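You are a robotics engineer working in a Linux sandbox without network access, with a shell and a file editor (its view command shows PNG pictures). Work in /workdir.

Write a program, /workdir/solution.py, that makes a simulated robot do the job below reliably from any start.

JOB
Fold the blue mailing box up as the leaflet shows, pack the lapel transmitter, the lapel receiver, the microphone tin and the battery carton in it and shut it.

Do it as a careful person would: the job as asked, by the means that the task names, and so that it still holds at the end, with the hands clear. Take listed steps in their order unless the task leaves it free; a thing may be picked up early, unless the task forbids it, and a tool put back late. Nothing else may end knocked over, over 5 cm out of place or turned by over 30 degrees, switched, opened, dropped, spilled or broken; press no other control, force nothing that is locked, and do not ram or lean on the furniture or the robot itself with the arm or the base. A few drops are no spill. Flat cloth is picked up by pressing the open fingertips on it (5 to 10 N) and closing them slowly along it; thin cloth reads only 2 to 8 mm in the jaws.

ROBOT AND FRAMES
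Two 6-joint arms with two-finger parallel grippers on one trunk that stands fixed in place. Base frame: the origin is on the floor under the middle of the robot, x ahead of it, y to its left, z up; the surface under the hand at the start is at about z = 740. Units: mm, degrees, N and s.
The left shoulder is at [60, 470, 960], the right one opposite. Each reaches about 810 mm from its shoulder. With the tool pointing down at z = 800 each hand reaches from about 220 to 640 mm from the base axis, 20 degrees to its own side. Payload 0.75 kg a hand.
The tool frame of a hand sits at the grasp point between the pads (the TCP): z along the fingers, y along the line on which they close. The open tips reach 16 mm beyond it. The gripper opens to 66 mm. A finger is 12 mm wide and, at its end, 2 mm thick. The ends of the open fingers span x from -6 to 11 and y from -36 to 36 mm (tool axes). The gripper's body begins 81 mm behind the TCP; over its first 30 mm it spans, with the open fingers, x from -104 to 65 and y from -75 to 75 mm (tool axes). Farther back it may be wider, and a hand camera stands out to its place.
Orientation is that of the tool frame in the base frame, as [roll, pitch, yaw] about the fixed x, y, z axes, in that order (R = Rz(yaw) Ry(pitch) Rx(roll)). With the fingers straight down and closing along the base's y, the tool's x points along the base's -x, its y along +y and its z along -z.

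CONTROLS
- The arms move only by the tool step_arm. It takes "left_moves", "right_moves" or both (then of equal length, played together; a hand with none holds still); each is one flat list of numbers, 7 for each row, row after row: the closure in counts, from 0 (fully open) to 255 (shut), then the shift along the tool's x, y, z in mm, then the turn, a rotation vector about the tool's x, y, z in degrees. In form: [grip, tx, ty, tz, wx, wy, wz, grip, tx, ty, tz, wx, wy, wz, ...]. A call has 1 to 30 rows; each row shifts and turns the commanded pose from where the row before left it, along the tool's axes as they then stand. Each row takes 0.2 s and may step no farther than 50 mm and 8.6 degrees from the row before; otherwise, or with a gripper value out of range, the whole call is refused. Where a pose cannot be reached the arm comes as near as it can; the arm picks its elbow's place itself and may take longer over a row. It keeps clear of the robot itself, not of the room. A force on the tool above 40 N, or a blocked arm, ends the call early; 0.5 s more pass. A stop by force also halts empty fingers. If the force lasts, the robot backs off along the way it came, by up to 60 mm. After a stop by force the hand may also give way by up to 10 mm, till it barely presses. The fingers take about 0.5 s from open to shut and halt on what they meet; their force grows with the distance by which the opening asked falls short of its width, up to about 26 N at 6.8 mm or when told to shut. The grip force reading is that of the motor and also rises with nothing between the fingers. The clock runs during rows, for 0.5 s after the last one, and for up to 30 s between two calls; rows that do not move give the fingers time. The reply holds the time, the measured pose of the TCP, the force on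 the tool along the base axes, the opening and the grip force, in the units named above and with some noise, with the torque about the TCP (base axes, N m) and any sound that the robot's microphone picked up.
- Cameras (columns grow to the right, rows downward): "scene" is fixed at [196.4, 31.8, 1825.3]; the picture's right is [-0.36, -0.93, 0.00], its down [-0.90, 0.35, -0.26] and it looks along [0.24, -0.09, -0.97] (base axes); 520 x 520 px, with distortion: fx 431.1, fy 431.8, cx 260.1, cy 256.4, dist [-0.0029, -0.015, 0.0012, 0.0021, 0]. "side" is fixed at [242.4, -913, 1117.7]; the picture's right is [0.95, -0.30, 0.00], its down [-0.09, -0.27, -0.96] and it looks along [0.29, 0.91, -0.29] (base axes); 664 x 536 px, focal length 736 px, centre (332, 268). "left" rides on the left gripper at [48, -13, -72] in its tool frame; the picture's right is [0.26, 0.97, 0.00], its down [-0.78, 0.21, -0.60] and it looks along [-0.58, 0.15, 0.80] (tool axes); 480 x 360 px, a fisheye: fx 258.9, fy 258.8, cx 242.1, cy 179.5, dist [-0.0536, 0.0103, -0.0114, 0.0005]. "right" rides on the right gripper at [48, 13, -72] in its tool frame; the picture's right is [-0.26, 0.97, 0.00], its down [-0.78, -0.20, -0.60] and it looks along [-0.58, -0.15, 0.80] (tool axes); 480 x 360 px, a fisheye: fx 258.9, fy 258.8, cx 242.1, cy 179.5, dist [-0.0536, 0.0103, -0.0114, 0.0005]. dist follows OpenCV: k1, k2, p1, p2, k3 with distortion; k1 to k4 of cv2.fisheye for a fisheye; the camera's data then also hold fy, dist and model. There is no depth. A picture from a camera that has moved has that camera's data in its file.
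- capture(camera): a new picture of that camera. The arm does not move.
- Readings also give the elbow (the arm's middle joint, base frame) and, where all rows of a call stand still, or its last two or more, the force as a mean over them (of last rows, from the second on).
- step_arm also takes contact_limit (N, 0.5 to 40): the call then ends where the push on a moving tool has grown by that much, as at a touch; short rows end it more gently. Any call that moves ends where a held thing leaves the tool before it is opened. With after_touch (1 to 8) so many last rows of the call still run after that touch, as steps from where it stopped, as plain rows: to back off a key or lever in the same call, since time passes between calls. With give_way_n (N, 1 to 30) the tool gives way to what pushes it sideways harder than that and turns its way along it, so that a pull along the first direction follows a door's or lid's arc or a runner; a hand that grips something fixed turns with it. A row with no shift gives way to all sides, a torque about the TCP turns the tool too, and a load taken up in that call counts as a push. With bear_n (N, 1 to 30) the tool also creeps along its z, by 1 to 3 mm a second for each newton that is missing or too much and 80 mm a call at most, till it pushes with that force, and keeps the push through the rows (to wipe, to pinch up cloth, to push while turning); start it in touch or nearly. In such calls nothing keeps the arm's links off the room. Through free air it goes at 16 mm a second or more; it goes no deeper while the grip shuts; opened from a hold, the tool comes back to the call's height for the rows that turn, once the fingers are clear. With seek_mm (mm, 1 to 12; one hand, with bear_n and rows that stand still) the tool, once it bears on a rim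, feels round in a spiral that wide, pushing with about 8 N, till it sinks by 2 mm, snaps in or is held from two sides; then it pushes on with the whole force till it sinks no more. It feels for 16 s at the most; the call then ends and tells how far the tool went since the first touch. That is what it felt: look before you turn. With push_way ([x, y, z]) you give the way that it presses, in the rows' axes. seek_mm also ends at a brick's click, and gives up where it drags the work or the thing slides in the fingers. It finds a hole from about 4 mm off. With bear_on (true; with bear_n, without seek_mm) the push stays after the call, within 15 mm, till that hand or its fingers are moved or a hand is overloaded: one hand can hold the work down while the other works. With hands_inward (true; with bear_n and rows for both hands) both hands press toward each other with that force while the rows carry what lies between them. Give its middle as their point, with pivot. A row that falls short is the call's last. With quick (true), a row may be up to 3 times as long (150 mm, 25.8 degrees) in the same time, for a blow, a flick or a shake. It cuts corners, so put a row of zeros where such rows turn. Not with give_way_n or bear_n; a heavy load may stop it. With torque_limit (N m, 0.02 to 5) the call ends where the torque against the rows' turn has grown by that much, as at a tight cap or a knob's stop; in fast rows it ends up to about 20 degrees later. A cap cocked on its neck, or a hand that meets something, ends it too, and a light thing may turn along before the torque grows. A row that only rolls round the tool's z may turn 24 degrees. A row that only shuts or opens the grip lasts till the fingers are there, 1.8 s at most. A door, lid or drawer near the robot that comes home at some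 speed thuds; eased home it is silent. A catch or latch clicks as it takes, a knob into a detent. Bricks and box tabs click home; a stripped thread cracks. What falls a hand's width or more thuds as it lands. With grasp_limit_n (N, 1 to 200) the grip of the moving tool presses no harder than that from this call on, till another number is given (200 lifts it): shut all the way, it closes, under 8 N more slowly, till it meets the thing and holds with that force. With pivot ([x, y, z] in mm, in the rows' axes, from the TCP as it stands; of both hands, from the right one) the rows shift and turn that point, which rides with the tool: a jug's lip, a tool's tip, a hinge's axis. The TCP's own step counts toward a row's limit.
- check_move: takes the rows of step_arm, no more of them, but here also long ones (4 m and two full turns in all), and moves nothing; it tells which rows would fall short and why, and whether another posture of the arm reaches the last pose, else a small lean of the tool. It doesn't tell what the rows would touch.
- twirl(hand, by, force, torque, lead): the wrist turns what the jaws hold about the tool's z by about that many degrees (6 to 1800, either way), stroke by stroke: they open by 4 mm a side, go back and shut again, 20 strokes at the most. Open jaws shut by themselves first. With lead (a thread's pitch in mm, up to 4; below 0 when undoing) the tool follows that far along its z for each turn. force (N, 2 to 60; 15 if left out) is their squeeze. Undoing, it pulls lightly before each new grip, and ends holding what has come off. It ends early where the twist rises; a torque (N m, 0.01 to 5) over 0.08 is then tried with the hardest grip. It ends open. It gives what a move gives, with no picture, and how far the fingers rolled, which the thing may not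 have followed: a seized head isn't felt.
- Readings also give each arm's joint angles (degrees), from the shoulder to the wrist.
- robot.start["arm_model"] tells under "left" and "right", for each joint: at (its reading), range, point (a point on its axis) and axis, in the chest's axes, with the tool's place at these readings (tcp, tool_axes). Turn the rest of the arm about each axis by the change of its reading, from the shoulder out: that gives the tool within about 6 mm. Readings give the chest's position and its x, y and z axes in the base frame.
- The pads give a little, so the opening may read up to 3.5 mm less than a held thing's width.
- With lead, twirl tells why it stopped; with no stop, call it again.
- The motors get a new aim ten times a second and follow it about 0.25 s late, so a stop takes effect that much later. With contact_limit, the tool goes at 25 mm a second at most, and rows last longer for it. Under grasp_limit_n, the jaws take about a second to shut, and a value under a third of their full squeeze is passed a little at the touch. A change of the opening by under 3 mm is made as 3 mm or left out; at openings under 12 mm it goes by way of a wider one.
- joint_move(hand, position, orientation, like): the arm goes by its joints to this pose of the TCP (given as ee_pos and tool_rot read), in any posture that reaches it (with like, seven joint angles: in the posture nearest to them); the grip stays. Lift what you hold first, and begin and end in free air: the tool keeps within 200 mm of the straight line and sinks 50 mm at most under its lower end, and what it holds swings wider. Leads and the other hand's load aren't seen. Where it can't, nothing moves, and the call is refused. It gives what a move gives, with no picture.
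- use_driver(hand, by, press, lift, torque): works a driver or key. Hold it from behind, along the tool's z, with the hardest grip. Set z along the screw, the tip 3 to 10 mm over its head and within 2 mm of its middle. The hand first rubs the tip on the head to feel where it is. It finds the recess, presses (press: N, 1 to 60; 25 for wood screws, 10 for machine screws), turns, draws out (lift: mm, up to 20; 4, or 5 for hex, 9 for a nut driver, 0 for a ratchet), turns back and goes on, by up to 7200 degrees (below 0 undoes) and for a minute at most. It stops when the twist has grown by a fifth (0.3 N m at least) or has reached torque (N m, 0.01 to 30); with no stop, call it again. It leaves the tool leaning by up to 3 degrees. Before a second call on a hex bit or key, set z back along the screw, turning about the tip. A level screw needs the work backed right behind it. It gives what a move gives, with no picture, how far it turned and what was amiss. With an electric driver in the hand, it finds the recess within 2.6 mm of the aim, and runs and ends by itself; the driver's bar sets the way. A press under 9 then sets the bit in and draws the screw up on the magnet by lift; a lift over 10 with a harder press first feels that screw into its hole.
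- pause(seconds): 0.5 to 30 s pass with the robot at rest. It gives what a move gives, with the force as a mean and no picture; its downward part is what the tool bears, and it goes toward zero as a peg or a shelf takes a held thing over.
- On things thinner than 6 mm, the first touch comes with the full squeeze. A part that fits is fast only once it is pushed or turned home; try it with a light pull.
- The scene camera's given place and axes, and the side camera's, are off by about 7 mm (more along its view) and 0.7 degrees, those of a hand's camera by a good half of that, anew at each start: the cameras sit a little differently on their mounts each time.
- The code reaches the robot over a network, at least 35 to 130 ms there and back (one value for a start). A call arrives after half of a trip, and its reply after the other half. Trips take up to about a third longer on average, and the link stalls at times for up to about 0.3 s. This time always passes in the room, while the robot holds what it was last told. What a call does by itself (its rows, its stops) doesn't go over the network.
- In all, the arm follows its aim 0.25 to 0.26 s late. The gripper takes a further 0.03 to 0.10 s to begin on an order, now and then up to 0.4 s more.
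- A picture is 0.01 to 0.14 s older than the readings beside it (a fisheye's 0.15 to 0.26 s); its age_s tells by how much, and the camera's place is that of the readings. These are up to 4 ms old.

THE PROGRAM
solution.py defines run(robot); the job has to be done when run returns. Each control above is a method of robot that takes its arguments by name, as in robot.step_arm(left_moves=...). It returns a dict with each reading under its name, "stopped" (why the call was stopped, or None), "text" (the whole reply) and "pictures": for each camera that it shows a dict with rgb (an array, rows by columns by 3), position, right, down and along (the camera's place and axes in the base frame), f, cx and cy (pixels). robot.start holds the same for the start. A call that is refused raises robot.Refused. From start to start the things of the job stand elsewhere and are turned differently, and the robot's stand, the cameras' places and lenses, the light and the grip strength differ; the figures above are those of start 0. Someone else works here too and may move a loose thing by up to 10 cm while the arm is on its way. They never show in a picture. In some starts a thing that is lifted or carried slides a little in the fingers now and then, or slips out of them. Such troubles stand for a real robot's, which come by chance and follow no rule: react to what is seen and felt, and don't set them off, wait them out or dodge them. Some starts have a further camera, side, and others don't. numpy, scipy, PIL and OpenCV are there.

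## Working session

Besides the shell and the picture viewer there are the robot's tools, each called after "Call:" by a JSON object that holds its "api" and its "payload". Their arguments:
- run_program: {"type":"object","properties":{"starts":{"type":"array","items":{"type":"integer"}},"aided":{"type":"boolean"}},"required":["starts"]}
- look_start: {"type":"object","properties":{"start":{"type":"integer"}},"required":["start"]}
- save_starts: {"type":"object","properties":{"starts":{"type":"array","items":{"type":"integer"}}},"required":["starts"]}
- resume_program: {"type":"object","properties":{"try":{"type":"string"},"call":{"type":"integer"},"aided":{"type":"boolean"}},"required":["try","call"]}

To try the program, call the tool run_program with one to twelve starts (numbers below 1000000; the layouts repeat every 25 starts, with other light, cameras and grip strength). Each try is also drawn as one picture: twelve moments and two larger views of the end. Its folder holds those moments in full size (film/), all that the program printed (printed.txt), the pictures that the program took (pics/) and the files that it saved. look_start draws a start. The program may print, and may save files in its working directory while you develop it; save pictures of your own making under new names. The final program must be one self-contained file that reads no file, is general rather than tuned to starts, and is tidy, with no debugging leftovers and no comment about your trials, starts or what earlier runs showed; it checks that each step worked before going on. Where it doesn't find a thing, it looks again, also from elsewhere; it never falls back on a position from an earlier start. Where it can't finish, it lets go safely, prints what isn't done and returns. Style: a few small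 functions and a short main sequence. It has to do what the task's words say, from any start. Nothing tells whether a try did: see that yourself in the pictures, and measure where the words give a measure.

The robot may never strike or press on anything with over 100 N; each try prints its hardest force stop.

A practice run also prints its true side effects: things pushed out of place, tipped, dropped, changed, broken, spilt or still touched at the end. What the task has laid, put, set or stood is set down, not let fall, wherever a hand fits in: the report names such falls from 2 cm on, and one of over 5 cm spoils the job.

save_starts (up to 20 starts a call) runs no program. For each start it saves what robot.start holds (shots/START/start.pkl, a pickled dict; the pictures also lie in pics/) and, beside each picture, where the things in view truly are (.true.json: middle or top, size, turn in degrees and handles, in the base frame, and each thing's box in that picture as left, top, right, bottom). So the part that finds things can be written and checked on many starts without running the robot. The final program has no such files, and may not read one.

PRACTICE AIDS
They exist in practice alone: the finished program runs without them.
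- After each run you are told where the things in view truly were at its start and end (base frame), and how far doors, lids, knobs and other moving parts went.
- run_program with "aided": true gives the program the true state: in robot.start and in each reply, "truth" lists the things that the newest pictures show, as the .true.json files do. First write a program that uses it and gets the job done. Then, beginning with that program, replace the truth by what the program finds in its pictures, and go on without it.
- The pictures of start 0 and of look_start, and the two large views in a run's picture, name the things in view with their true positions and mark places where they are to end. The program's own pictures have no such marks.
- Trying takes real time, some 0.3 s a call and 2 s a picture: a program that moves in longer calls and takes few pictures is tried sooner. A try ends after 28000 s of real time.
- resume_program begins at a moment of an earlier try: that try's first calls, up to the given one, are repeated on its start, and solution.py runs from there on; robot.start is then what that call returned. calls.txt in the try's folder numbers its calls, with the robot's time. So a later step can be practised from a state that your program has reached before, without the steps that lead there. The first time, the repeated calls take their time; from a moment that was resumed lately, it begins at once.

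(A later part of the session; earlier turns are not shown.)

```bash
cd /workdir; cat dev/p5_fold.py
```

```text
# ---------------------------------------------------------------- folding

SIGN = {1: '+', -1: '-'}
TIPS = (3.5, 0, 15)


def fingertip(axes, y=0.0):
    """The lowest corner of a fingertip, in the tool's frame."""
    return np.array([3.5 - 4.5 * np.clip(axes[2, 0] / 0.15, -1, 1), y, 15.0])


def drag(arms, box, goal):
    """Slides the box to a place with the shut fingers of both hands pressed on it.
    The touch also tells how high the fingertips truly are."""
    spots = {box.lid_hand: (0, 210, CARD), box.front_hand: (0, -25 if 'front' in box.folds else -90, CARD)}
    axes = {}
    for h, spot in spots.items():
        ends = [apply(box.pose(place), spot) for place in (box.place, goal)]
        far = max(np.hypot(x - 60, y - 470 * SIDE[h]) for x, y, _ in ends)
        axes[h] = tool_axes(bearing(h, sum(ends) / 2) - 10 * SIDE[h], np.interp(far, (520, 700), (75, 42)))

    def point(h, share):
        return apply(box.pose(box.place + (goal - box.place) * (min(1, 2 * share), share, share)), spots[h])

    def mark(h, share, height=0.0, force=0.0):
        onward = point(h, share) - point(h, max(0, share - 0.1))
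        push = force * (0.7 * onward / max(0.4, np.linalg.norm(onward)) - UP)
        return Mark(frame(point(h, share) + height * UP - axes[h] @ fingertip(axes[h]), axes[h]), push, 0)
    arms.travel({h: mark(h, 0, 35) for h in HANDS})
    arms.move({h: [mark(h, 0, 4)] + [mark(h, share, force=8) for share in np.linspace(0, 1, 9)] for h in HANDS}, step=10, rest=1)
    for h in HANDS:
        if abs(arms.lag(h)[2]) < 5:
            arms.arm[h].errors[8] -= arms.lag(h)[2]
    arms.move({h: [mark(h, 1), mark(h, 1, 60)] for h in HANDS}, step=15)
    box.place = goal
    park(arms)


def bring(arms, box, x, y, slack=1):
    """Gets the box square to the robot at a place; y counts towards its lid."""
    goal = np.array([x, y * box.mirror, 0.0])
    park(arms)
    for tolerance in (1, 1, 1.5, 2):
        locate(arms, box)
        if np.all(np.abs(box.place - goal) < slack * tolerance * np.array([7, 14, 3])):
            return
        drag(arms, box, goal)
    raise Trouble('the box does not slide to its place')


def confirm(arms, box, folds, pic=None):
    """Notes these folds as made, if the table is bare where their panels lay."""
    before = box.folds
    box.folds = {**before, **folds}
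    pic = pic or locate(arms, box)
    for panel, angle in folds.items():
        if angle > 45 and still_covered(pic, box, panel) > 0.25:
            box.folds = before
            raise Trouble('the %s has not stayed folded' % panel.strip('+-'))


class Crease:
    """A crease of the flat blank, seen from the place where a finger works on it."""

    def __init__(self, point, outward, reach):
        self.point, self.out, self.reach = np.r_[point, CARD / 2], np.r_[outward, 0.0], reach

    def ways(self, angle):
        """The directions along the panel and of its folding, at this angle."""
        c, s = cos_sin(angle)
        return c * self.out + s * UP, c * UP - s * self.out

    def at(self, angle, radius, behind=0.0):
        along, onward = self.ways(angle)
        return self.point + radius * along - behind * onward

    def push(self, angle, onward, inward=0.0):
        return np.dot((-inward, onward), self.ways(angle))


def still_there(arms, box):
    """Finds the box anew under the hand that holds it."""
    before = box.place
    locate(arms, box)
    if np.any(np.abs(box.place - before) > (20, 20, 10)):
        raise Trouble('the box has moved')


def hold_down(arms, box, hand, spot, heading, slope, force=17):
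    axes = tool_axes(heading, slope)
    tip, arms.holder = fingertip(axes), hand
    arms.travel({hand: box.mark((*spot, 40), axes, tip, width=0)})
    arms.move({hand: [box.mark((*spot, 6), axes, tip), box.mark((*spot, CARD), axes, tip, (0, 0, -force))]}, step=12)
    still_there(arms, box)


def release(arms, hand, holder):
    park(arms, hand)
    let_go(arms, holder)
    park(arms, holder)


def prying_axes(crease, lean, flip, undercut=15):
    """An open hand over a panel's edge, with the outer finger's pad tilted up towards it.
    The hand leans along the crease by an angle. Gives the axes and that finger's tip."""
    (c, s), (cl, sl) = cos_sin(undercut), cos_sin(lean)
    along = cl * (-s * crease.out - c * UP) + sl * np.cross(UP, crease.out)
    axes = aim(along, flip * (c * crease.out - s * UP))
    return axes, fingertip(axes, flip * OPEN / 2)


def lift_edge(arms, box, hand, crease, axes, tip, force):
    """With a fingertip pressed against a panel's edge, lifts the edge by friction. Tells whether
    it got high enough for the crease to give; if the edge slips off, the finger springs inwards."""
    def fingertip_now():
        point = apply(inverse(box.pose()) @ arms.pose(hand), tip * (1, box.mirror, 1))
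        return np.array([point @ crease.out, point[2]])

    def at(angle, lift):
        return box.mark(crease.at(angle, crease.reach, 1), axes, tip, crease.push(angle, lift, force))
    hinge, angle = fingertip_now() - (crease.reach, 0), 0
    arms.move({hand: [at(0, lift) for lift in range(-4, 2)]})
    for lift in range(2, 15):
        arms.move({hand: at(angle + 3, lift)}, step=2)
        seen = fingertip_now() - hinge
        angle = heading_of(seen)
        if np.linalg.norm(seen) < crease.reach - 8 or angle > 27:
            break
    return angle > 24


def pry(arms, box, hand, holder, crease, lean, flip):
    """Lifts a flat panel by its edge till the crease gives, so that it stays off the table."""
    axes, tip = prying_axes(crease, lean, flip)
    out, edge = crease.out, crease.at(0, crease.reach, CARD / 2)
    held, outward = arms.here(holder), box.pose()[:3, :3] @ out
    arms.travel({hand: box.mark(edge + 9 * out + 25 * UP, axes, tip, width=OPEN)})
    for force in (19, 21, 23, 23):
        arms.move({hand: [box.mark(edge + 9 * out + 3 * UP, axes, tip), box.mark(edge + 7 * out, axes, tip, -5 * UP)]}, step=8)
        arms.move({hand: box.mark(edge, axes, tip, -force * out - 5 * UP), holder: Mark(held.pose, held.push + 0.5 * force * outward)},
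                  step=1, rest=1)
        lifted = lift_edge(arms, box, hand, crease, axes, tip, force)
        arms.move({hand: box.mark(edge + 9 * out + 8 * UP, axes, tip), holder: held}, step=5)
        still_there(arms, box)
        if lifted:
            return


def fold_over(arms, box, hand, holder, crease, lean, flip, angle, seconds=6.0):
    """Gets a finger under a panel that stands off the table, overbends it, and eases it back."""
    axes, tip = prying_axes(crease, lean, flip)
    r, held = crease.reach - 12, arms.here(holder)

    def at(a, radius, behind=2.0, push=(0, 0, 0)):
        width = np.interp(a, (75, 140), (OPEN, 30))
        return box.mark(crease.at(a, radius, behind), axes, tip * (1, width / OPEN, 1), push, width)
    way = [at(0, crease.reach + 4, 1, -3 * UP), at(0, crease.reach - 3, 1, -3 * crease.out - 3 * UP)]
    way += [at(a, r + 7 * (a < 50), 2 + 12 * max(0, 1 - a / 75), crease.push(a, 3.5 + a / 75, 2 * (a < 60)))
            for a in np.linspace(28, angle, 10)]
    arms.move({hand: way, holder: [Mark(held.pose, held.push - 0.7 * m.push * (1, 1, 0)) for m in way]}, step=6)
    for _ in range(4 if seconds else 0):
        arms.wait(seconds / 4)
        arms.insist(hand, 14)
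    arms.move({hand: [at(a, r) for a in np.linspace(angle - 10, 0.43 * angle, 5)], holder: held}, step=8)
    let_go(arms, hand, 60)


def raise_side(arms, box, s):
    hand, holder = box.front_hand, box.lid_hand
    x, y, lean, heading = (390, -35, 35, -65) if s > 0 else (428, 25, -10, -85)
    crease = Crease((s * HALF_W, y), (s, 0), 53)
    bring(arms, box, x, -80)
    hold_down(arms, box, holder, (-35 * s, y), heading, 52)
    pry(arms, box, hand, holder, crease, lean, 1)
    fold_over(arms, box, hand, holder, crease, lean, 1, 160)
    release(arms, hand, holder)
    confirm(arms, box, {'side' + SIGN[s]: 90, 'front ear' + SIGN[s]: -35, 'back ear' + SIGN[s]: -35})


def turn_ear(arms, box, hand, s, e):
    """Sweeps an ear round with the shut fingers and overbends it. The tips push it low down and rise
    at first, so that its corner stays off the flat wall under it and they stay out of the base's slots."""
    def at(a, push=0.0, lift=0.0):
        c, n = cos_sin(a)
        axes = tool_axes(-e * (90 - s * np.interp(a, (-45, 10, 30, 150), (8, -16, -16, 33))), 50)
        along, onward = np.array([-s * n, e * c, 0]), np.array([-s * c, -e * n, 0])
        hinge = (s * 103, e * 78.5, np.interp(a, (5, 40, 75), (7, 13, 11)) + lift)
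        return box.mark(hinge + 48 * along - 3 * onward, axes, fingertip(axes), push * onward, 0)
    arms.travel({hand: at(-62, lift=20)})
    arms.move({hand: [at(-62)] + [at(a, 1.5) for a in (-45, -30, -15, 5, 15, 25, 40)]}, step=6, rest=1)
    arms.move({hand: [at(a, 1.5) for a in np.linspace(55, 140, 7)]}, step=8)
    arms.wait(3)
    if np.linalg.norm(arms.lag(hand)) > 14:
        raise Trouble('an ear does not go round')
    arms.move({hand: [at(a, lift=2) for a in np.linspace(125, 65, 6)] + [at(60, lift=75)]}, step=12)


def turn_ears(arms, box, e):
    hand, holder = (box.lid_hand, box.front_hand)[::e]
    ears = {('back' if e > 0 else 'front') + ' ear' + SIGN[s]: s for s in (1, -1)}
    bring(arms, box, *((415, -25) if e > 0 else (428, -80)))
    hold_down(arms, box, holder, (0, -50 * e), 75 * e, 55, force=14)
    for ear, s in ears.items():
        if box.folds[ear] < 45:
            turn_ear(arms, box, hand, s, e)
    arms.travel({hand: box.mark((0, 95 * e, 110), tool_axes(-90 * e, 70), (0, 0, 0), width=OPEN)}, rest=2)
    pic = look(arms, hand)
    release(arms, hand, holder)
    for ear in ears:
        confirm(arms, box, {ear: 90}, pic)


FRONT = Crease((0, -HALF_D), (0, -1), 111.1)


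def crease_front(arms, box):
    """Tips the blank by a side, so that a finger can get under the front wall and fold it up."""
    hand, holder = box.front_hand, box.lid_hand

    def on_side(angle, width, push=0.0, off=0.0):
        T, axes = turn_about((0, 332, 0), (-1, 0, 0), angle), tool_axes(-90, 66)
        return box.mark(apply(T, (-HALF_W, -35, 24) - off * axes[:, 2]), T[:3, :3] @ axes, TIPS, -push * UP, width)

    def under(angle, radius, force=0.0):
        return box.mark(FRONT.at(angle, radius, 1.3) - (80, 0, 0), tool_axes(90, 44), TIPS, FRONT.push(angle, force), 0)
    arms.holder = holder
    arms.travel({holder: on_side(0, 44, off=55), hand: under(15, 150)})
    still_there(arms, box)
    arms.move({holder: [on_side(0, 44), on_side(0, 0)], hand: under(7, 135)}, step=12, rest=4)
    arms.move({holder: on_side(4.5, 0)}, step=8, rest=2)
    arms.move({hand: [under(8, 97), under(11, 95)]}, step=10)
    arms.move({holder: on_side(0, 0, 10)}, step=8, rest=1)
    arms.move({hand: [under(a, 95, 3.5) for a in np.linspace(20, 76, 8)]}, step=8, rest=2)
    arms.move({hand: [under(a, r) for a, r in ((60, 95), (45, 95), (28, 100), (25, 150))], holder: on_side(0, 0)}, step=12)
    arms.move({holder: [on_side(0, 40)] * 2 + [on_side(0, 40, off=70)]}, step=12)
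    box.folds['front'] = 40


def astride_front(box, y, z, width, push=0.0, tipped=0.0):
    """The fingers on either side of the front wall, with the box tipped forward by an angle."""
    T = turn_about((0, -83, 0), (1, 0, 0), tipped)
    return box.mark(apply(T, (0, y, z)), T[:3, :3] @ aim(-UP, np.array([0, 1, 0])), TIPS, -push * UP, width)


def roll_walls(arms, box):
    """Raises the front wall, and rolls the inner wall over the ears with the upper fingertip."""
    hand, bent = box.front_hand, box.folds.get('rim', 0) > 0

    def at(point, slope, width, push=(0, 0, 0)):
        c, s = cos_sin(slope)
        return box.mark(point, aim((0, c, -s), np.array([0, s, c])), (3.5, width / 2, 15), push, width)

    def rolled(b):
        (c, s), (ch, sh) = cos_sin(b), cos_sin(min(b - 13, 95))
        normal, r = np.array([0, -c, s]), np.interp(b, (0, 90), (38, 47))
        point = np.array([0, -HALF_D + 6.8 * sh + r * s, 54.5 + 6.8 * ch + r * c]) + 1.3 * normal
        slope = np.interp(b, (0, 90, 165), (60, 68, 90))
        width = np.interp(b, (45, 90), (50, 59)) if b < 90 else (point[1] + HALF_D + 1.3) / cos_sin(slope)[1]
        return at(point, slope, width, -5 * normal + (0, np.interp(b, (90, 180), (4 * bent, 5)), 0))
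    if bent:
        arms.travel({hand: at((0, -90, 110), 55, OPEN)})
        arms.move({hand: [at((0, -90, 66), 55, OPEN), at((0, -28, 66), 55, OPEN, (0, 7, 0))]}, step=8, rest=2)
    else:
        arms.move({hand: [at(FRONT.at(70, 190), 60, 20), at(FRONT.at(25, 150), 55, 0), at(FRONT.at(25, 105), 55, 0)]})
        arms.move({hand: [at(FRONT.at(a, 97, 3), 55 + a / 18, np.interp(a, (45, 80), (0, 50)), FRONT.push(a, 2.5))
                          for a in np.linspace(35, 88, 7)]}, step=8)
    arms.move({hand: [rolled(b) for b in (*range(90 * bent, 160, 15), 160)]}, step=5, rest=1)
    for y, z, width, push in ((-67, 11, 36, 0), (-67, 4, 36, 2), (-73, 5, 20, 0)):
        arms.move({hand: astride_front(box, y, z, width, push)}, step=4, rest=int(z < 10))


def pinch_walls(arms, box):
    """Pinches the inner wall to the front wall, which walks the tabs over
    the base to their slots, and rubs downwards to draw them in."""
    hand = box.front_hand

    def pinch(z, width, rest, push=0, force=200):
        arms.move({hand: astride_front(box, -77, z, width, push)}, step=4, rest=rest, grasp_limit_n=force)
    for width in (14, 11):
        pinch(5, width, 2)
        pinch(5, arms.width(hand) + 4, 1)
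    for force in (9, 9, 11, 13):
        if arms.clicks < 2:
            pinch(13, arms.width(hand) + 3, 1)
            pinch(13, 0, 3)
            pinch(4, 0, 3, 1.8 * force, force)
            pinch(6, 13, 1)
    pinch(6, 30, 1)
    let_go(arms, hand, 80)


def seat_tabs(arms, box):
    """Presses on the rim till the tabs are home."""
    def at(z, force=0):
        return box.mark((0, -74, z), tool_axes(-90, 90), TIPS, -force * UP, 50)
    arms.move({box.front_hand: at(85)}, turn=8)
    arms.move({box.front_hand: [at(61), at(56, 4), at(56, 14), at(56, 23)]}, step=5, rest=3)
    arms.move({box.front_hand: [at(56), at(90)]}, step=12)


def roll_front(arms, box):
    """Rolls the front wall in and locks its tabs. It goes on from where an earlier
    try has left the wall; if that has stayed flat, an ear may be in its way."""
    hand, holder = box.front_hand, box.lid_hand
    if 'front' in box.folds:
        states = ((0, 0, 0), (38, 0, 0), (50, 54, 65), (90, 90, 90))
        locate(arms, box, [dict(zip(('front', 'rim', 'inner'), angles)) for angles in states])
        if box.folds['front'] == 0:
            box.folds.update({'front ear+': 40, 'front ear-': 40})
            turn_ears(arms, box, -1)
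    bring(arms, box, 410, -80)
    if not box.folds.get('rim'):
        crease_front(arms, box)
    hold_down(arms, box, holder, (0, 45), -75, 52)
    if box.folds['front'] < 90:
        roll_walls(arms, box)
    else:
        arms.travel({hand: astride_front(box, -75, 80, 44)})
        arms.move({hand: [astride_front(box, -75, 5, 44), astride_front(box, -75, 5, 20)]}, step=10)
    pinch_walls(arms, box)
    seat_tabs(arms, box)
    release(arms, hand, holder)
    confirm(arms, box, {'front': 90, 'rim': 90, 'inner': 90})
    if arms.clicks < 2:
        raise Trouble('the tabs do not click into their slots')


def find_lid(arms, box):
    """Finds the open box with its lid anywhere on its way. Gives the angle that the lid has swung."""
    park(arms)
    locate(arms, box, [{'back': back, 'lid': lid} for back, lid in ((0, 0), (22, 0), (42, 0), (48, 25), (54, 52), (77, 52))])
    return box.folds['back'] + box.folds['lid']


def behind_lid(box, angle, radius, force=0.0, slope=None):
    """The shut fingertips on the lid's outer face, with the lid swung off the table by an angle."""
    back, (c, s) = min(angle, np.interp(angle, (90, 120), (86, 90))), cos_sin(angle)
    axes = tool_axes(np.interp(angle, (90, 150), (-85, -68)), np.interp(angle, (20, 150), (42, 56)) if slope is None else slope)
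    point = apply(panel_frames({'back': back, 'lid': angle - back})['lid'], (0, 134.5 + radius, 0))
    return box.mark(point, axes, TIPS, force * np.array([0, -s, c]), 0)


def lay_lid_back(arms, box):
    axes, crease = tool_axes(-70, 75), Crease((0, HALF_D), (0, 1), 190)
    way = [box.mark(crease.at(a, r, -CARD / 2), axes, fingertip(axes), -8 * UP * (a == 0))
           for a, r in ((68, 190), (55, 190), (40, 190), (25, 180), (12, 155), (3, 140), (0, 140))]
    arms.travel({box.lid_hand: way[0]}, clear=TABLE + 230)
    arms.move({box.lid_hand: way}, step=12)
    arms.wait(8)


def raise_back(arms, box):
    """Tips the box to get a finger under the lid, and folds the back wall up. Nothing holds it yet,
    so it is laid back on the table, where the wings and the flap can be folded."""
    hand, holder = box.lid_hand, box.front_hand
    if find_lid(arms, box) == 0:
        bring(arms, box, 400, -115, slack=2)
    arms.holder = holder
    arms.travel({holder: astride_front(box, -78, 78, 44), hand: behind_lid(box, 4, 260, 0, 46)})
    still_there(arms, box)
    arms.move({holder: [astride_front(box, -78, 18, 44), astride_front(box, -78, 18, 0)]}, step=12, rest=4)
    arms.move({holder: astride_front(box, -78, 18, 0, 2, tipped=12)}, turn=3, rest=2)
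    arms.move({hand: [behind_lid(box, 4, 180, 0, 46), behind_lid(box, 6, 170, 0, 46)]}, step=12)
    arms.move({holder: astride_front(box, -78, 18, 0, 14)}, turn=3, rest=2)
    way = ((20, 165, 40), (35, 150, 25), (50, 112, 8), (62, 60, 12), (72, 20, 22), (82, -10, 32), (90, -12, 36))
    arms.move({hand: [behind_lid(box, a, r, a / 25, slope) for a, r, slope in way]}, step=12, rest=10)
    arms.move({hand: [behind_lid(box, a, r, 0, slope) for a, r, slope in ((60, 10, 26), (35, 100, 22), (20, 250, 40))]}, step=15)
    box.folds['back'] = 42
    raised = still_covered(look(arms), box, 'flap') < 0.5
    lay_lid_back(arms, box)
    park(arms, hand)
    arms.move({holder: [astride_front(box, -78, z, width) for z, width in ((18, 0), (18, 40), (18, 40), (78, 40))]}, step=12)
    if find_lid(arms, box) > 0 or not raised:
        raise Trouble('the back wall does not follow the hand')


def raise_wing(arms, box, s):
    hand, holder = box.lid_hand, box.front_hand
    y, lean, heading = (238, -35, 65) if s > 0 else (207, 10, 85)
    crease = Crease((s * 96, y), (s, 0), 45)
    bring(arms, box, 406 - 10 * s, -135)
    hold_down(arms, box, holder, (-35 * s, y), heading, 52)
    pry(arms, box, hand, holder, crease, lean, -1)
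    fold_over(arms, box, hand, holder, crease, lean, -1, 148)
    release(arms, hand, holder)
    confirm(arms, box, {'wing' + SIGN[s]: 88})


def raise_flap(arms, box):
    """Folds the flap short of square, so that it will spring against the front wall and hold the lid."""
    hand, holder = box.lid_hand, box.front_hand
    crease = Crease((-18, 287.5), (0, 1), 44.5)
    bring(arms, box, 416, -135)
    hold_down(arms, box, holder, (30, 202), 80, 50)
    pry(arms, box, hand, holder, crease, -18, 1)
    fold_over(arms, box, hand, holder, crease, -18, 1, 121, seconds=0)
    release(arms, hand, holder)
    confirm(arms, box, {'flap': 58})
```

```bash
cd /workdir; cat dev/p0_core.py dev/p1_move.py
```

```text
"""Folds the blue mailing box, packs the four parts of the microphone set in it and shuts it."""
import re
from contextlib import suppress
from itertools import product

import cv2
import numpy as np
from scipy.spatial.transform import Rotation

TABLE = 740.0
HANDS = ('left', 'right')
SIDE = {'left': 1, 'right': -1}
UP = np.array([0.0, 0.0, 1.0])


class Trouble(Exception):
    """A step did not go as it should."""


# ---------------------------------------------------------------- geometry

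def unit(v):
    v = np.asarray(v, float)
    return v / np.linalg.norm(v)


def rot(axis, degrees):
    return cv2.Rodrigues(unit(axis) * np.radians(degrees))[0]


def frame(position=(0, 0, 0), axes=None):
    T = np.eye(4)
    T[:3, 3] = position
    if axes is not None:
        T[:3, :3] = axes
    return T


def inverse(T):
    return frame(-T[:3, :3].T @ T[:3, 3], T[:3, :3].T)


def apply(T, points):
    return np.asarray(points, float) @ T[:3, :3].T + T[:3, 3]


def turn_about(point, axis, degrees):
    R = rot(axis, degrees)
    return frame(point - R @ np.asarray(point, float), R)


def twist(v):
    """The frame of a shift (mm) and a rotation vector (degrees)."""
    return frame(v[:3], cv2.Rodrigues(np.radians(v[3:6]))[0])


def untwist(T):
    return np.r_[T[:3, 3], np.degrees(Rotation.from_matrix(T[:3, :3]).as_rotvec())]


def blend(A, B, share):
    return A @ twist(untwist(inverse(A) @ B) * share)


def flat_pose(x, y, yaw):
    return frame((x, y, TABLE), rot(UP, yaw))


def heading_of(v):
    return np.degrees(np.arctan2(v[1], v[0]))


def wrap(degrees):
    return (degrees + 180) % 360 - 180


def tool_axes(heading, slope, roll=0.0):
    """Fingers pointing towards a compass heading and down by a slope; at roll 0
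    they close level, with the camera below and the bracket above them."""
    level = np.array([[0, 0, 1.0], [0, 1, 0], [-1, 0, 0]])
    return rot(UP, heading) @ rot((0, 1, 0), slope) @ level @ rot(UP, roll)


def aim(along, closing):
    """Tool axes with the fingers along one direction, closing as nearly as can be along another."""
    z = unit(along)
    y = unit(closing - z * np.dot(closing, z))
    return np.c_[np.cross(y, z), y, z]


def cos_sin(degrees):
    return np.cos(np.radians(degrees)), np.sin(np.radians(degrees))


# ---------------------------------------------------------------- cameras

def camera_pose(pic):
    u, _, vt = np.linalg.svd(np.array([pic['right'], pic['down'], pic['along']], float).T)
    return frame(pic['position'], u @ vt)


def project(pic, camera, points):
    c = apply(inverse(camera), points)
    d = pic.get('dist')
    if pic.get('model') == 'fisheye':
        r = np.hypot(c[..., 0], c[..., 1]) + 1e-9
        t = np.minimum(np.arctan2(r, c[..., 2]), 1.35)
        q = t * t
        s = t * (1 + q * (d[0] + q * (d[1] + q * (d[2] + q * d[3])))) / r
        x, y = c[..., 0] * s, c[..., 1] * s
    else:
        z = np.maximum(c[..., 2], 1.0)
        x, y = c[..., 0] / z, c[..., 1] / z
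        if d is not None:
            q = np.minimum(x * x + y * y, 1.5)
            k = 1 + q * (d[0] + q * (d[1] + q * d[4]))
            x, y = (x * k + 2 * d[2] * x * y + d[3] * (q + 2 * x * x),
                    y * k + d[2] * (q + 2 * y * y) + 2 * d[3] * x * y)
    return np.stack([pic['f'] * x + pic['cx'], pic.get('fy', pic['f']) * y + pic['cy']], -1)


def cast(points, eye, z):
    """Where points seem to lie on the level plane at height z, to an eye above them."""
    return (eye + (points - eye) * (eye[2] - z) / np.maximum(eye[2] - points[:, 2:], 1.0))[:, :2]


# ---------------------------------------------------------------- kinematics

UPPER_ARM, FOREARM, WRIST_TO_TCP = np.hypot(300, 60), 300.0, 199.7
ELBOW_SET = np.degrees(np.arctan2(60, 300))


def links(hand, q):
    """Frames of the six joints and of the tool, at these joint readings."""
    s = SIDE[hand]
    steps = (((60, 470 * s, 960), UP, -s * q[0]), ((0, 0, 0), (0, 1, 0), q[1]),
             ((60, 0, 300), (0, 1, 0), q[2] - 90), ((200, 0, 0), (1, 0, 0), -s * q[3]),
             ((100, 0, 0), (0, 1, 0), q[4]), ((WRIST_TO_TCP, 0, 0), (1, 0, 0), -s * q[5]))
    T, out = np.eye(4), []
    for shift, axis, angle in steps:
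        T = T @ frame(shift, rot(axis, angle))
        out.append(T)
    return out + [T @ frame(axes=tool_axes(0, 0))]


def joints_for(hand, T, near=None):
    """Joint angles (elbow up; the wrist as near as can be to a posture) for a tool pose,
    and the reach to spare in mm."""
    s = SIDE[hand]
    w = T[:3, 3] - WRIST_TO_TCP * T[:3, 2] - (60, 470 * s, 960)
    heading, out, span = heading_of(w), np.hypot(w[0], w[1]), np.linalg.norm(w)
    spare = UPPER_ARM + FOREARM - span
    at_shoulder = np.degrees(np.arccos(np.clip((UPPER_ARM**2 + span**2 - FOREARM**2) / (2 * UPPER_ARM * span), -1, 1)))
    at_elbow = np.degrees(np.arccos(np.clip((UPPER_ARM**2 + FOREARM**2 - span**2) / (2 * UPPER_ARM * FOREARM), -1, 1)))
    lean = 90 - np.degrees(np.arctan2(w[2], out)) - at_shoulder - ELBOW_SET
    bend = 180 - at_elbow + ELBOW_SET
    M = (rot(UP, heading) @ rot((0, 1, 0), lean + bend - 90)).T @ T[:3, :3] @ tool_axes(0, 0).T
    pitch = np.degrees(np.arccos(np.clip(M[0, 0], -1, 1)))
    roll = np.degrees(np.arctan2(M[1, 0], -M[2, 0]))
    spin = np.degrees(np.arctan2(M[0, 1], M[0, 2]))
    if abs(wrap(-s * roll - (0 if near is None else near[3]))) > (120 if near is None else 90):
        roll, pitch, spin = wrap(roll + 180), -pitch, wrap(spin + 180)
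    return np.array([-s * heading, lean, bend, -s * roll, pitch, -s * spin]), spare


def bearing(hand, point):
    """The heading from a hand's shoulder to a point."""
    return heading_of(point[:2] - np.array([60, 470 * SIDE[hand]]))


def block(x, y, z, spacing=12.0):
    """Points on the surface of a block with these spans."""
    axes = [np.linspace(a, b, max(2, int(abs(b - a) / spacing) + 2)) for a, b in (x, y, z)]
    grid = np.stack(np.meshgrid(*axes, indexing='ij'), -1).reshape(-1, 3)
    return grid[np.any((grid == grid.min(0)) | (grid == grid.max(0)), axis=1)]


FINGER_PROFILE = np.array([[15, -1, 8, 1.2], [0, -6, 11, 7], [-25, -12, 15, 16], [-42, -15, 21, 23],
                           [-50, -16, 24, 26], [-81, -18, 23, 26]], float)


def finger_points():
    """The surface of the finger on the +y side, shut: its section at each z is given by FINGER_PROFILE."""
    points = []
    for z in np.r_[15:-50:-4, -50:-82:-8]:
        x0, x1, thick = (np.interp(-z, -FINGER_PROFILE[:, 0], FINGER_PROFILE[:, k]) for k in (1, 2, 3))
        points.append(block((x0, x1), (0, thick), (z, z), 7.0))
    return np.unique(np.concatenate(points), axis=0)


FINGER = finger_points()
BODY = np.concatenate([block((-22, 24), (-68, 68), (-81, -97)), block((-30, 24), (-32, 32), (-97, -200), 18),
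                       block((36, 62), (-24, 24), (-62, -90)), block((-104, -30), (-23, 23), (-84, -135), 15)])


def hand_points(width):
    return np.concatenate([FINGER + (0, width / 2, 0), (FINGER + (0, width / 2, 0)) * (1, -1, 1), BODY])


def arm_balls(hand, q):
    """Centres of balls (some 40 mm in radius) that fill the arm from the shoulder to the wrist."""
    frames = links(hand, q)
    shoulder, elbow, wrist = (frames[k][:3, 3] for k in (1, 2, 4))
    return np.concatenate([np.linspace(shoulder, elbow, 8), np.linspace(elbow, wrist, 9), [apply(frames[5], (-150, 0, 0))]])


# ---------------------------------------------------------------- the box

CARD = 2.6
HALF_W, HALF_D, WALL = 101.5, 81.5, 53.0


def rectangle(x0, x1, y0, y1):
    return [(x0, y0), (x1, y0), (x1, y1), (x0, y1)]


def symmetric(half):
    return half + [(-x, y) for x, y in reversed(half)]


def blank_panels():
    """Each panel: its parent, a point and the axis of its crease, and its outline on the flat blank.
    The box's x runs along the front wall and its y towards the lid."""
    panels = {
        'base': (None, None, None, rectangle(-HALF_W, HALF_W, -HALF_D, HALF_D)),
        'front': ('base', (0, -81.5), (-1, 0), rectangle(-100.5, 100.5, -134.7, -81.5)),
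        'rim': ('front', (0, -134.7), (-1, 0), rectangle(-98.5, 98.5, -141.5, -134.7)),
        'inner': ('rim', (0, -141.5), (-1, 0), symmetric(
            [(98, -141.5), (95, -192.6), (73, -192.6), (72, -195.5), (40, -195.5), (39, -192.6)])),
        'back': ('base', (0, 81.5), (1, 0), rectangle(-100.5, 100.5, 81.5, 134.5)),
        'lid': ('back', (0, 134.5), (1, 0), rectangle(-96, 96, 134.5, 287.5)),
        'flap': ('lid', (0, 287.5), (1, 0), symmetric([(92, 287.5), (80, 332)]))}
    wing = [(96, 138.5), (110, 146.5), (122, 159), (141, 190.5), (141, 263), (96, 280)]
    ear = [(103.5, 78.5), (152.7, 78.5), (152.7, 119), (142.5, 137.5), (103.5, 137.5)]
    for s, mark in ((1, '+'), (-1, '-')):
        panels['side' + mark] = ('base', (s * HALF_W, 0), (0, -s), rectangle(s * HALF_W, s * 154.5, -78.5, 78.5))
        panels['wing' + mark] = ('lid', (s * 96, 0), (0, -s), [(s * x, y) for x, y in wing])
        for e, end in ((1, 'back'), (-1, 'front')):
            panels[end + ' ear' + mark] = ('side' + mark, (0, e * 78.5), (e, 0), [(s * x, e * y) for x, y in ear])
    return panels


PANELS = blank_panels()


def panel_frames(folds):
    """Where each panel of the blank gets to with the creases folded by these angles."""
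    out = {}
    for name, (parent, point, axis, _) in PANELS.items():
        out[name] = np.eye(4) if parent is None else out[parent] @ turn_about(
            np.r_[point, CARD / 2], np.r_[axis, 0], folds.get(name, 0.0))
    return out


class Box:
    """What is known of the box. Its frame has x away from the robot and y towards
    the lid, so it is a mirrored frame where the lid lies to the right."""

    def __init__(self, place, mirror):
        self.place, self.mirror, self.folds = np.array(place, float), mirror, {}
        self.lid_hand, self.front_hand = HANDS[::mirror]

    def pose(self, place=None):
        return flat_pose(*(self.place if place is None else place)) @ np.diag([1, self.mirror, 1, 1])

    def mark(self, point, axes, tip, push=(0, 0, 0), width=None):
        """Puts a point of the tool (tip) at a point of the box."""
        B = self.pose()
        R = B[:3, :3] @ axes
        return Mark(frame(apply(B, point) - R @ np.asarray(tip, float), R * (1, self.mirror, 1)), B[:3, :3] @ push, width)

    def outlines(self, eye, folds, place=None):
        """The panels as they cover the table, to an eye."""
        return [cast(apply(self.pose(place) @ T, [(x, y, CARD) for x, y in PANELS[name][3]]), eye, TABLE)
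                for name, T in panel_frames(folds).items()]


# ---------------------------------------------------------------- motion

LINK_MASSES = ((1, 0.79, (20, 0, 210)), (2, 0.32, (105, 0, 0)), (3, 0.41, (50, 0, 0)),
               (4, 0.115, (46, 0, 10)), (5, 0.85, (75, 0, 20)))


def joint_axes(hand, frames):
    s = -SIDE[hand]
    return np.array([T[:3, :3] @ a for T, a in zip(
        frames, ((0, 0, s), (0, 1, 0), (0, 1, 0), (s, 0, 0), (0, 1, 0), (s, 0, 0)))])


def weight_torques(hand, q):
    frames = links(hand, q)
    axes, out = joint_axes(hand, frames), np.zeros(6)
    for link, mass, centre in LINK_MASSES:
        arms = (apply(frames[link], centre) - np.array([T[:3, 3] for T in frames[:link + 1]])) / 1000
        out[:link + 1] += np.sum(axes[:link + 1] * np.cross(arms, (0, 0, -9.81 * mass)), axis=1)
    return out


def force_torques(hand, q, force):
    frames = links(hand, q)
    arms = (frames[-1][:3, 3] - np.array([T[:3, 3] for T in frames[:6]])) / 1000
    return np.sum(joint_axes(hand, frames) * np.cross(arms, force), axis=1)


def correction(hand, q, errors):
    """From where a tool is read to where it is, given the joints' offsets and the shoulder's shift."""
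    return frame(errors[6:9]) @ links(hand, q + errors[:6])[-1] @ inverse(links(hand, q)[-1])


OPEN = 66.0
SAG = np.array([0, 0.155, 0.07, 0.2, 0.22, 0])
GIVE = np.array([0.5, 0.33, 0.25, 0.8, 0.6, 0])
DRAG = np.array([0.32, 0.16, 0.37, 0.18, 0.09, 0.38])
DRAG_BY_LOAD = np.array([0, 0.067, 0.017, 0.06, 0.03, 0])


class Arm:
    """One arm: its calibration, the pose it was told and the pose that is meant by it."""

    def __init__(self, hand, start):
        self.hand, self.errors = hand, np.zeros(9)
        self.width = OPEN
        self.restart(start)

    def restart(self, reply):
        self.posture = self.strained = self.angles(reply) + self.errors[:6]
        self.meant, self.push, self.way = self.pose(reply), np.zeros(3), np.zeros(6)
        self.go_slack(reply)

    def go_slack(self, reply):
        """After a stop, the robot aims the arm so that it stays where it is."""
        q = self.angles(reply)
        self.told, self.adrift = links(self.hand, q - SAG * weight_torques(self.hand, q))[-1], True

    def angles(self, reply):
        return np.delete(reply[self.hand + '_joint angles'], 2)

    def reading(self, reply):
        axes = Rotation.from_euler('xyz', reply[self.hand + '_tool_rot'], degrees=True).as_matrix()
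        return frame(reply[self.hand + '_ee_pos'], axes)

    def pose(self, reply):
        return correction(self.hand, self.angles(reply), self.errors) @ self.reading(reply)

    def joints(self, T, near=None):
        return joints_for(self.hand, frame(-self.errors[6:9]) @ T, near)[0]

    def tool(self, q):
        return frame(self.errors[6:9]) @ links(self.hand, q)[-1]

    def order_for(self, T, push):
        """The pose to tell the arm so that, with its errors, sag and friction, it truly
        gets to T and pushes there with that force."""
        q = self.joints(T, self.posture)
        weight, effort = weight_torques(self.hand, q), force_torques(self.hand, q, push)
        strained = q + GIVE * effort
        self.way = np.clip(self.way + wrap(strained - self.strained) / 0.15, -1, 1)
        self.meant, self.posture, self.strained, self.push = T, q, strained, push
        lead = self.way * (DRAG + DRAG_BY_LOAD * np.abs(weight - effort)) - SAG * weight
        return links(self.hand, strained - self.errors[:6] + lead)[-1]


class Mark:
    """A point of a hand's path: the tool's pose, its push there and the opening (None: as before)."""

    def __init__(self, pose, push=(0, 0, 0), width=None):
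        self.pose, self.push, self.width = pose, np.asarray(push, float), width

    def shifted(self, shift):
        return Mark(frame(shift) @ self.pose, width=self.width)


class Arms:
    """Both arms: turns paths of true poses into rows."""

    def __init__(self, robot):
        self.robot, self.last = robot, robot.start
        self.arm = {h: Arm(h, robot.start) for h in HANDS}
        self.camera_errors = {'left': np.zeros(15), 'right': np.zeros(15), 'scene': np.zeros(6)}
        self.surveys, self.wood, self.clicks, self.holder = [], {}, 0, None

    def pose(self, hand):
        return self.arm[hand].pose(self.last)

    def here(self, hand):
        arm = self.arm[hand]
        return Mark(arm.meant, arm.push, arm.width)

    def lag(self, hand):
        """From where a hand is meant to be to where it is."""
        return (self.pose(hand) - self.arm[hand].meant)[:3, 3]

    def width(self, hand):
        return self.last[hand + '_width']

    def wait(self, seconds):
        self.last = self.robot.pause(seconds=seconds)

    def send(self, orders, **options):
        """Plays one call's worth of orders. Gives the reason if it was stopped."""
        moves = {}
        for h, steps in orders.items():
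            arm, rows = self.arm[h], []
            for T, width in steps:
                rows += [np.clip(255 * (1 - width / OPEN), 0, 255), *untwist(inverse(arm.told) @ T)]
                arm.told, arm.adrift = T, True
            moves[h + '_moves'] = [float(v) for v in rows]
        self.last = self.robot.step_arm(**moves, **options)
        self.clicks += self.last.get('heard', '').count('click')
        if self.last['stopped']:
            for arm in self.arm.values():
                arm.go_slack(self.last)
        return self.last['stopped'] or ('a pose was out of reach' if 'hand out of reach' in self.last['text'] else None)

    def play(self, orders, step=48, patience=4, **options):
        """Plays lists of orders. Both arms go slack at a stop, which also comes when a panel slips from
        between the fingers or snaps. So they ease back to their orders and go on, unless it recurs."""
        standing = {h: (arm.told, arm.width) for h, arm in self.arm.items()}
        orders = self.within_row_limits(orders, step)
        while any(orders.values()):
            stop, done = self.send({h: o[:30] for h, o in orders.items()}, **options), 30
            if stop:
                patience -= 1 if 'left the tool' in stop else 3
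                if patience < 0 or not self.last['stopped']:
                    for h in HANDS if self.last['stopped'] else orders:
                        self.arm[h].restart(self.last)
                    raise Trouble(stop)
                done = int((re.findall(r'row (\d+)', stop) or [30])[0])
                self.play({h: orders[h][:done][-1:] if h in orders else [standing[h]] for h in HANDS}, 12, patience)
            orders = {h: o[done:] for h, o in orders.items()}

    def find_aim(self, hand):
        """Rows count from the arm's aim, so their errors add up: this tells it a new aim outright."""
        arm = self.arm[hand]
        arm.told, arm.adrift = arm.order_for(arm.meant, np.zeros(3)), False
        self.last = self.robot.joint_move(
            hand=hand, position=arm.told[:3, 3].tolist(), like=self.last[hand + '_joint angles'],
            orientation=Rotation.from_matrix(arm.told[:3, :3]).as_euler('xyz', degrees=True).tolist())

    def move(self, paths, step=20.0, turn=6.0, rest=0, **options):
        """Moves the hands through their lists of marks, together."""
        paths = {h: [p] if isinstance(p, Mark) else p for h, p in paths.items()}
        orders = {h: [] for h in paths}
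        for i in range(max(len(p) for p in paths.values())):
            legs = {h: (self.here(h), p[min(i, len(p) - 1)]) for h, p in paths.items()}
            n = max(rows_between(a, b, step, turn) for a, b in legs.values())
            for h, (a, b) in legs.items():
                self.arm[h].width = a.width if b.width is None else b.width
                for t in np.arange(1, n + 1) / n:
                    order = self.arm[h].order_for(blend(a.pose, b.pose, t), a.push + (b.push - a.push) * t)
                    orders[h].append((order, a.width + (self.arm[h].width - a.width) * t))
        self.play({h: o + o[-1:] * rest for h, o in orders.items()}, **options)

    def insist(self, hand, most):
        """Pushes harder, up to a force, where the hand has been held back from its mark."""
        here = self.here(hand)
        push = here.push - 0.55 * self.lag(hand)
        self.move({hand: Mark(here.pose, push * min(1.0, most / np.linalg.norm(push)))}, rest=2)

    def travel(self, goals, clear=TABLE + 110, **options):
        """A long move by the joints, with the TCP kept above a height on the way."""
        paths = {}
        for h, goal in goals.items():
            arm = self.arm[h]
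            ends = [frame((0, 0, max(0, clear - T[2, 3]))) @ T for T in (arm.meant, goal.pose)]
            a, b = arm.joints(ends[0], arm.posture), arm.joints(ends[1])
            way = [arm.tool(a + (b - a) * t) for t in np.linspace(0, 1, 9)]
            paths[h] = [Mark(frame((0, 0, max(0, clear - T[2, 3]))) @ T, width=goal.width if i else None)
                        for i, T in enumerate(way)] + [goal]
        self.move(paths, step=40, turn=8, **options)

    def within_row_limits(self, orders, step):
        out = {h: [(self.arm[h].told, None)] for h in orders}
        for steps in zip(*orders.values()):
            legs = {h: (out[h][-1][0], T, width) for h, (T, width) in zip(orders, steps)}
            n = max(rows_between(Mark(a), Mark(b), step, 8.3) for a, b, _ in legs.values())
            for h, (a, b, width) in legs.items():
                out[h] += [(blend(a, b, k / n), width) for k in range(1, n + 1)]
        return {h: o[1:] for h, o in out.items()}


def rows_between(a, b, step, turn):
    gap = untwist(inverse(a.pose) @ b.pose)
    return int(max(np.linalg.norm(gap[:3]) / step, np.linalg.norm(gap[3:]) / turn, np.linalg.norm(b.push - a.push) / 6)) + 1


PARKED = {h: Mark(frame((250, 460 * SIDE[h], 950), tool_axes(0, 90))) for h in HANDS}


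def park(arms, *hands):
    moving = {h: PARKED[h] for h in hands or HANDS if not np.allclose(arms.arm[h].meant, PARKED[h].pose, atol=0.01)}
    if moving:
        arms.travel(moving)
    for h in hands or HANDS:
        if arms.arm[h].adrift:
            arms.find_aim(h)


def let_go(arms, hand, height=70):
    here = arms.here(hand)
    arms.move({hand: [here.shifted((0, 0, 0)), here.shifted((0, 0, height))]}, step=15)


def retreat(arms):
    """Eases the hands off whatever they touch and parks them, last the one that holds the box down."""
    for hand in sorted(HANDS, key=lambda h: h == arms.holder):
        for _ in range(3):
            with suppress(Trouble, arms.robot.Refused):
                loose = Mark(arms.pose(hand), width=min(OPEN, arms.width(hand) + 16 * (arms.width(hand) > 1.5)))
                arms.move({hand: [loose] * 3 + [loose.shifted(max(0, TABLE + 130 - loose.pose[2, 3]) * UP)]}, step=10, grasp_limit_n=200)
                park(arms, hand)
                break
```

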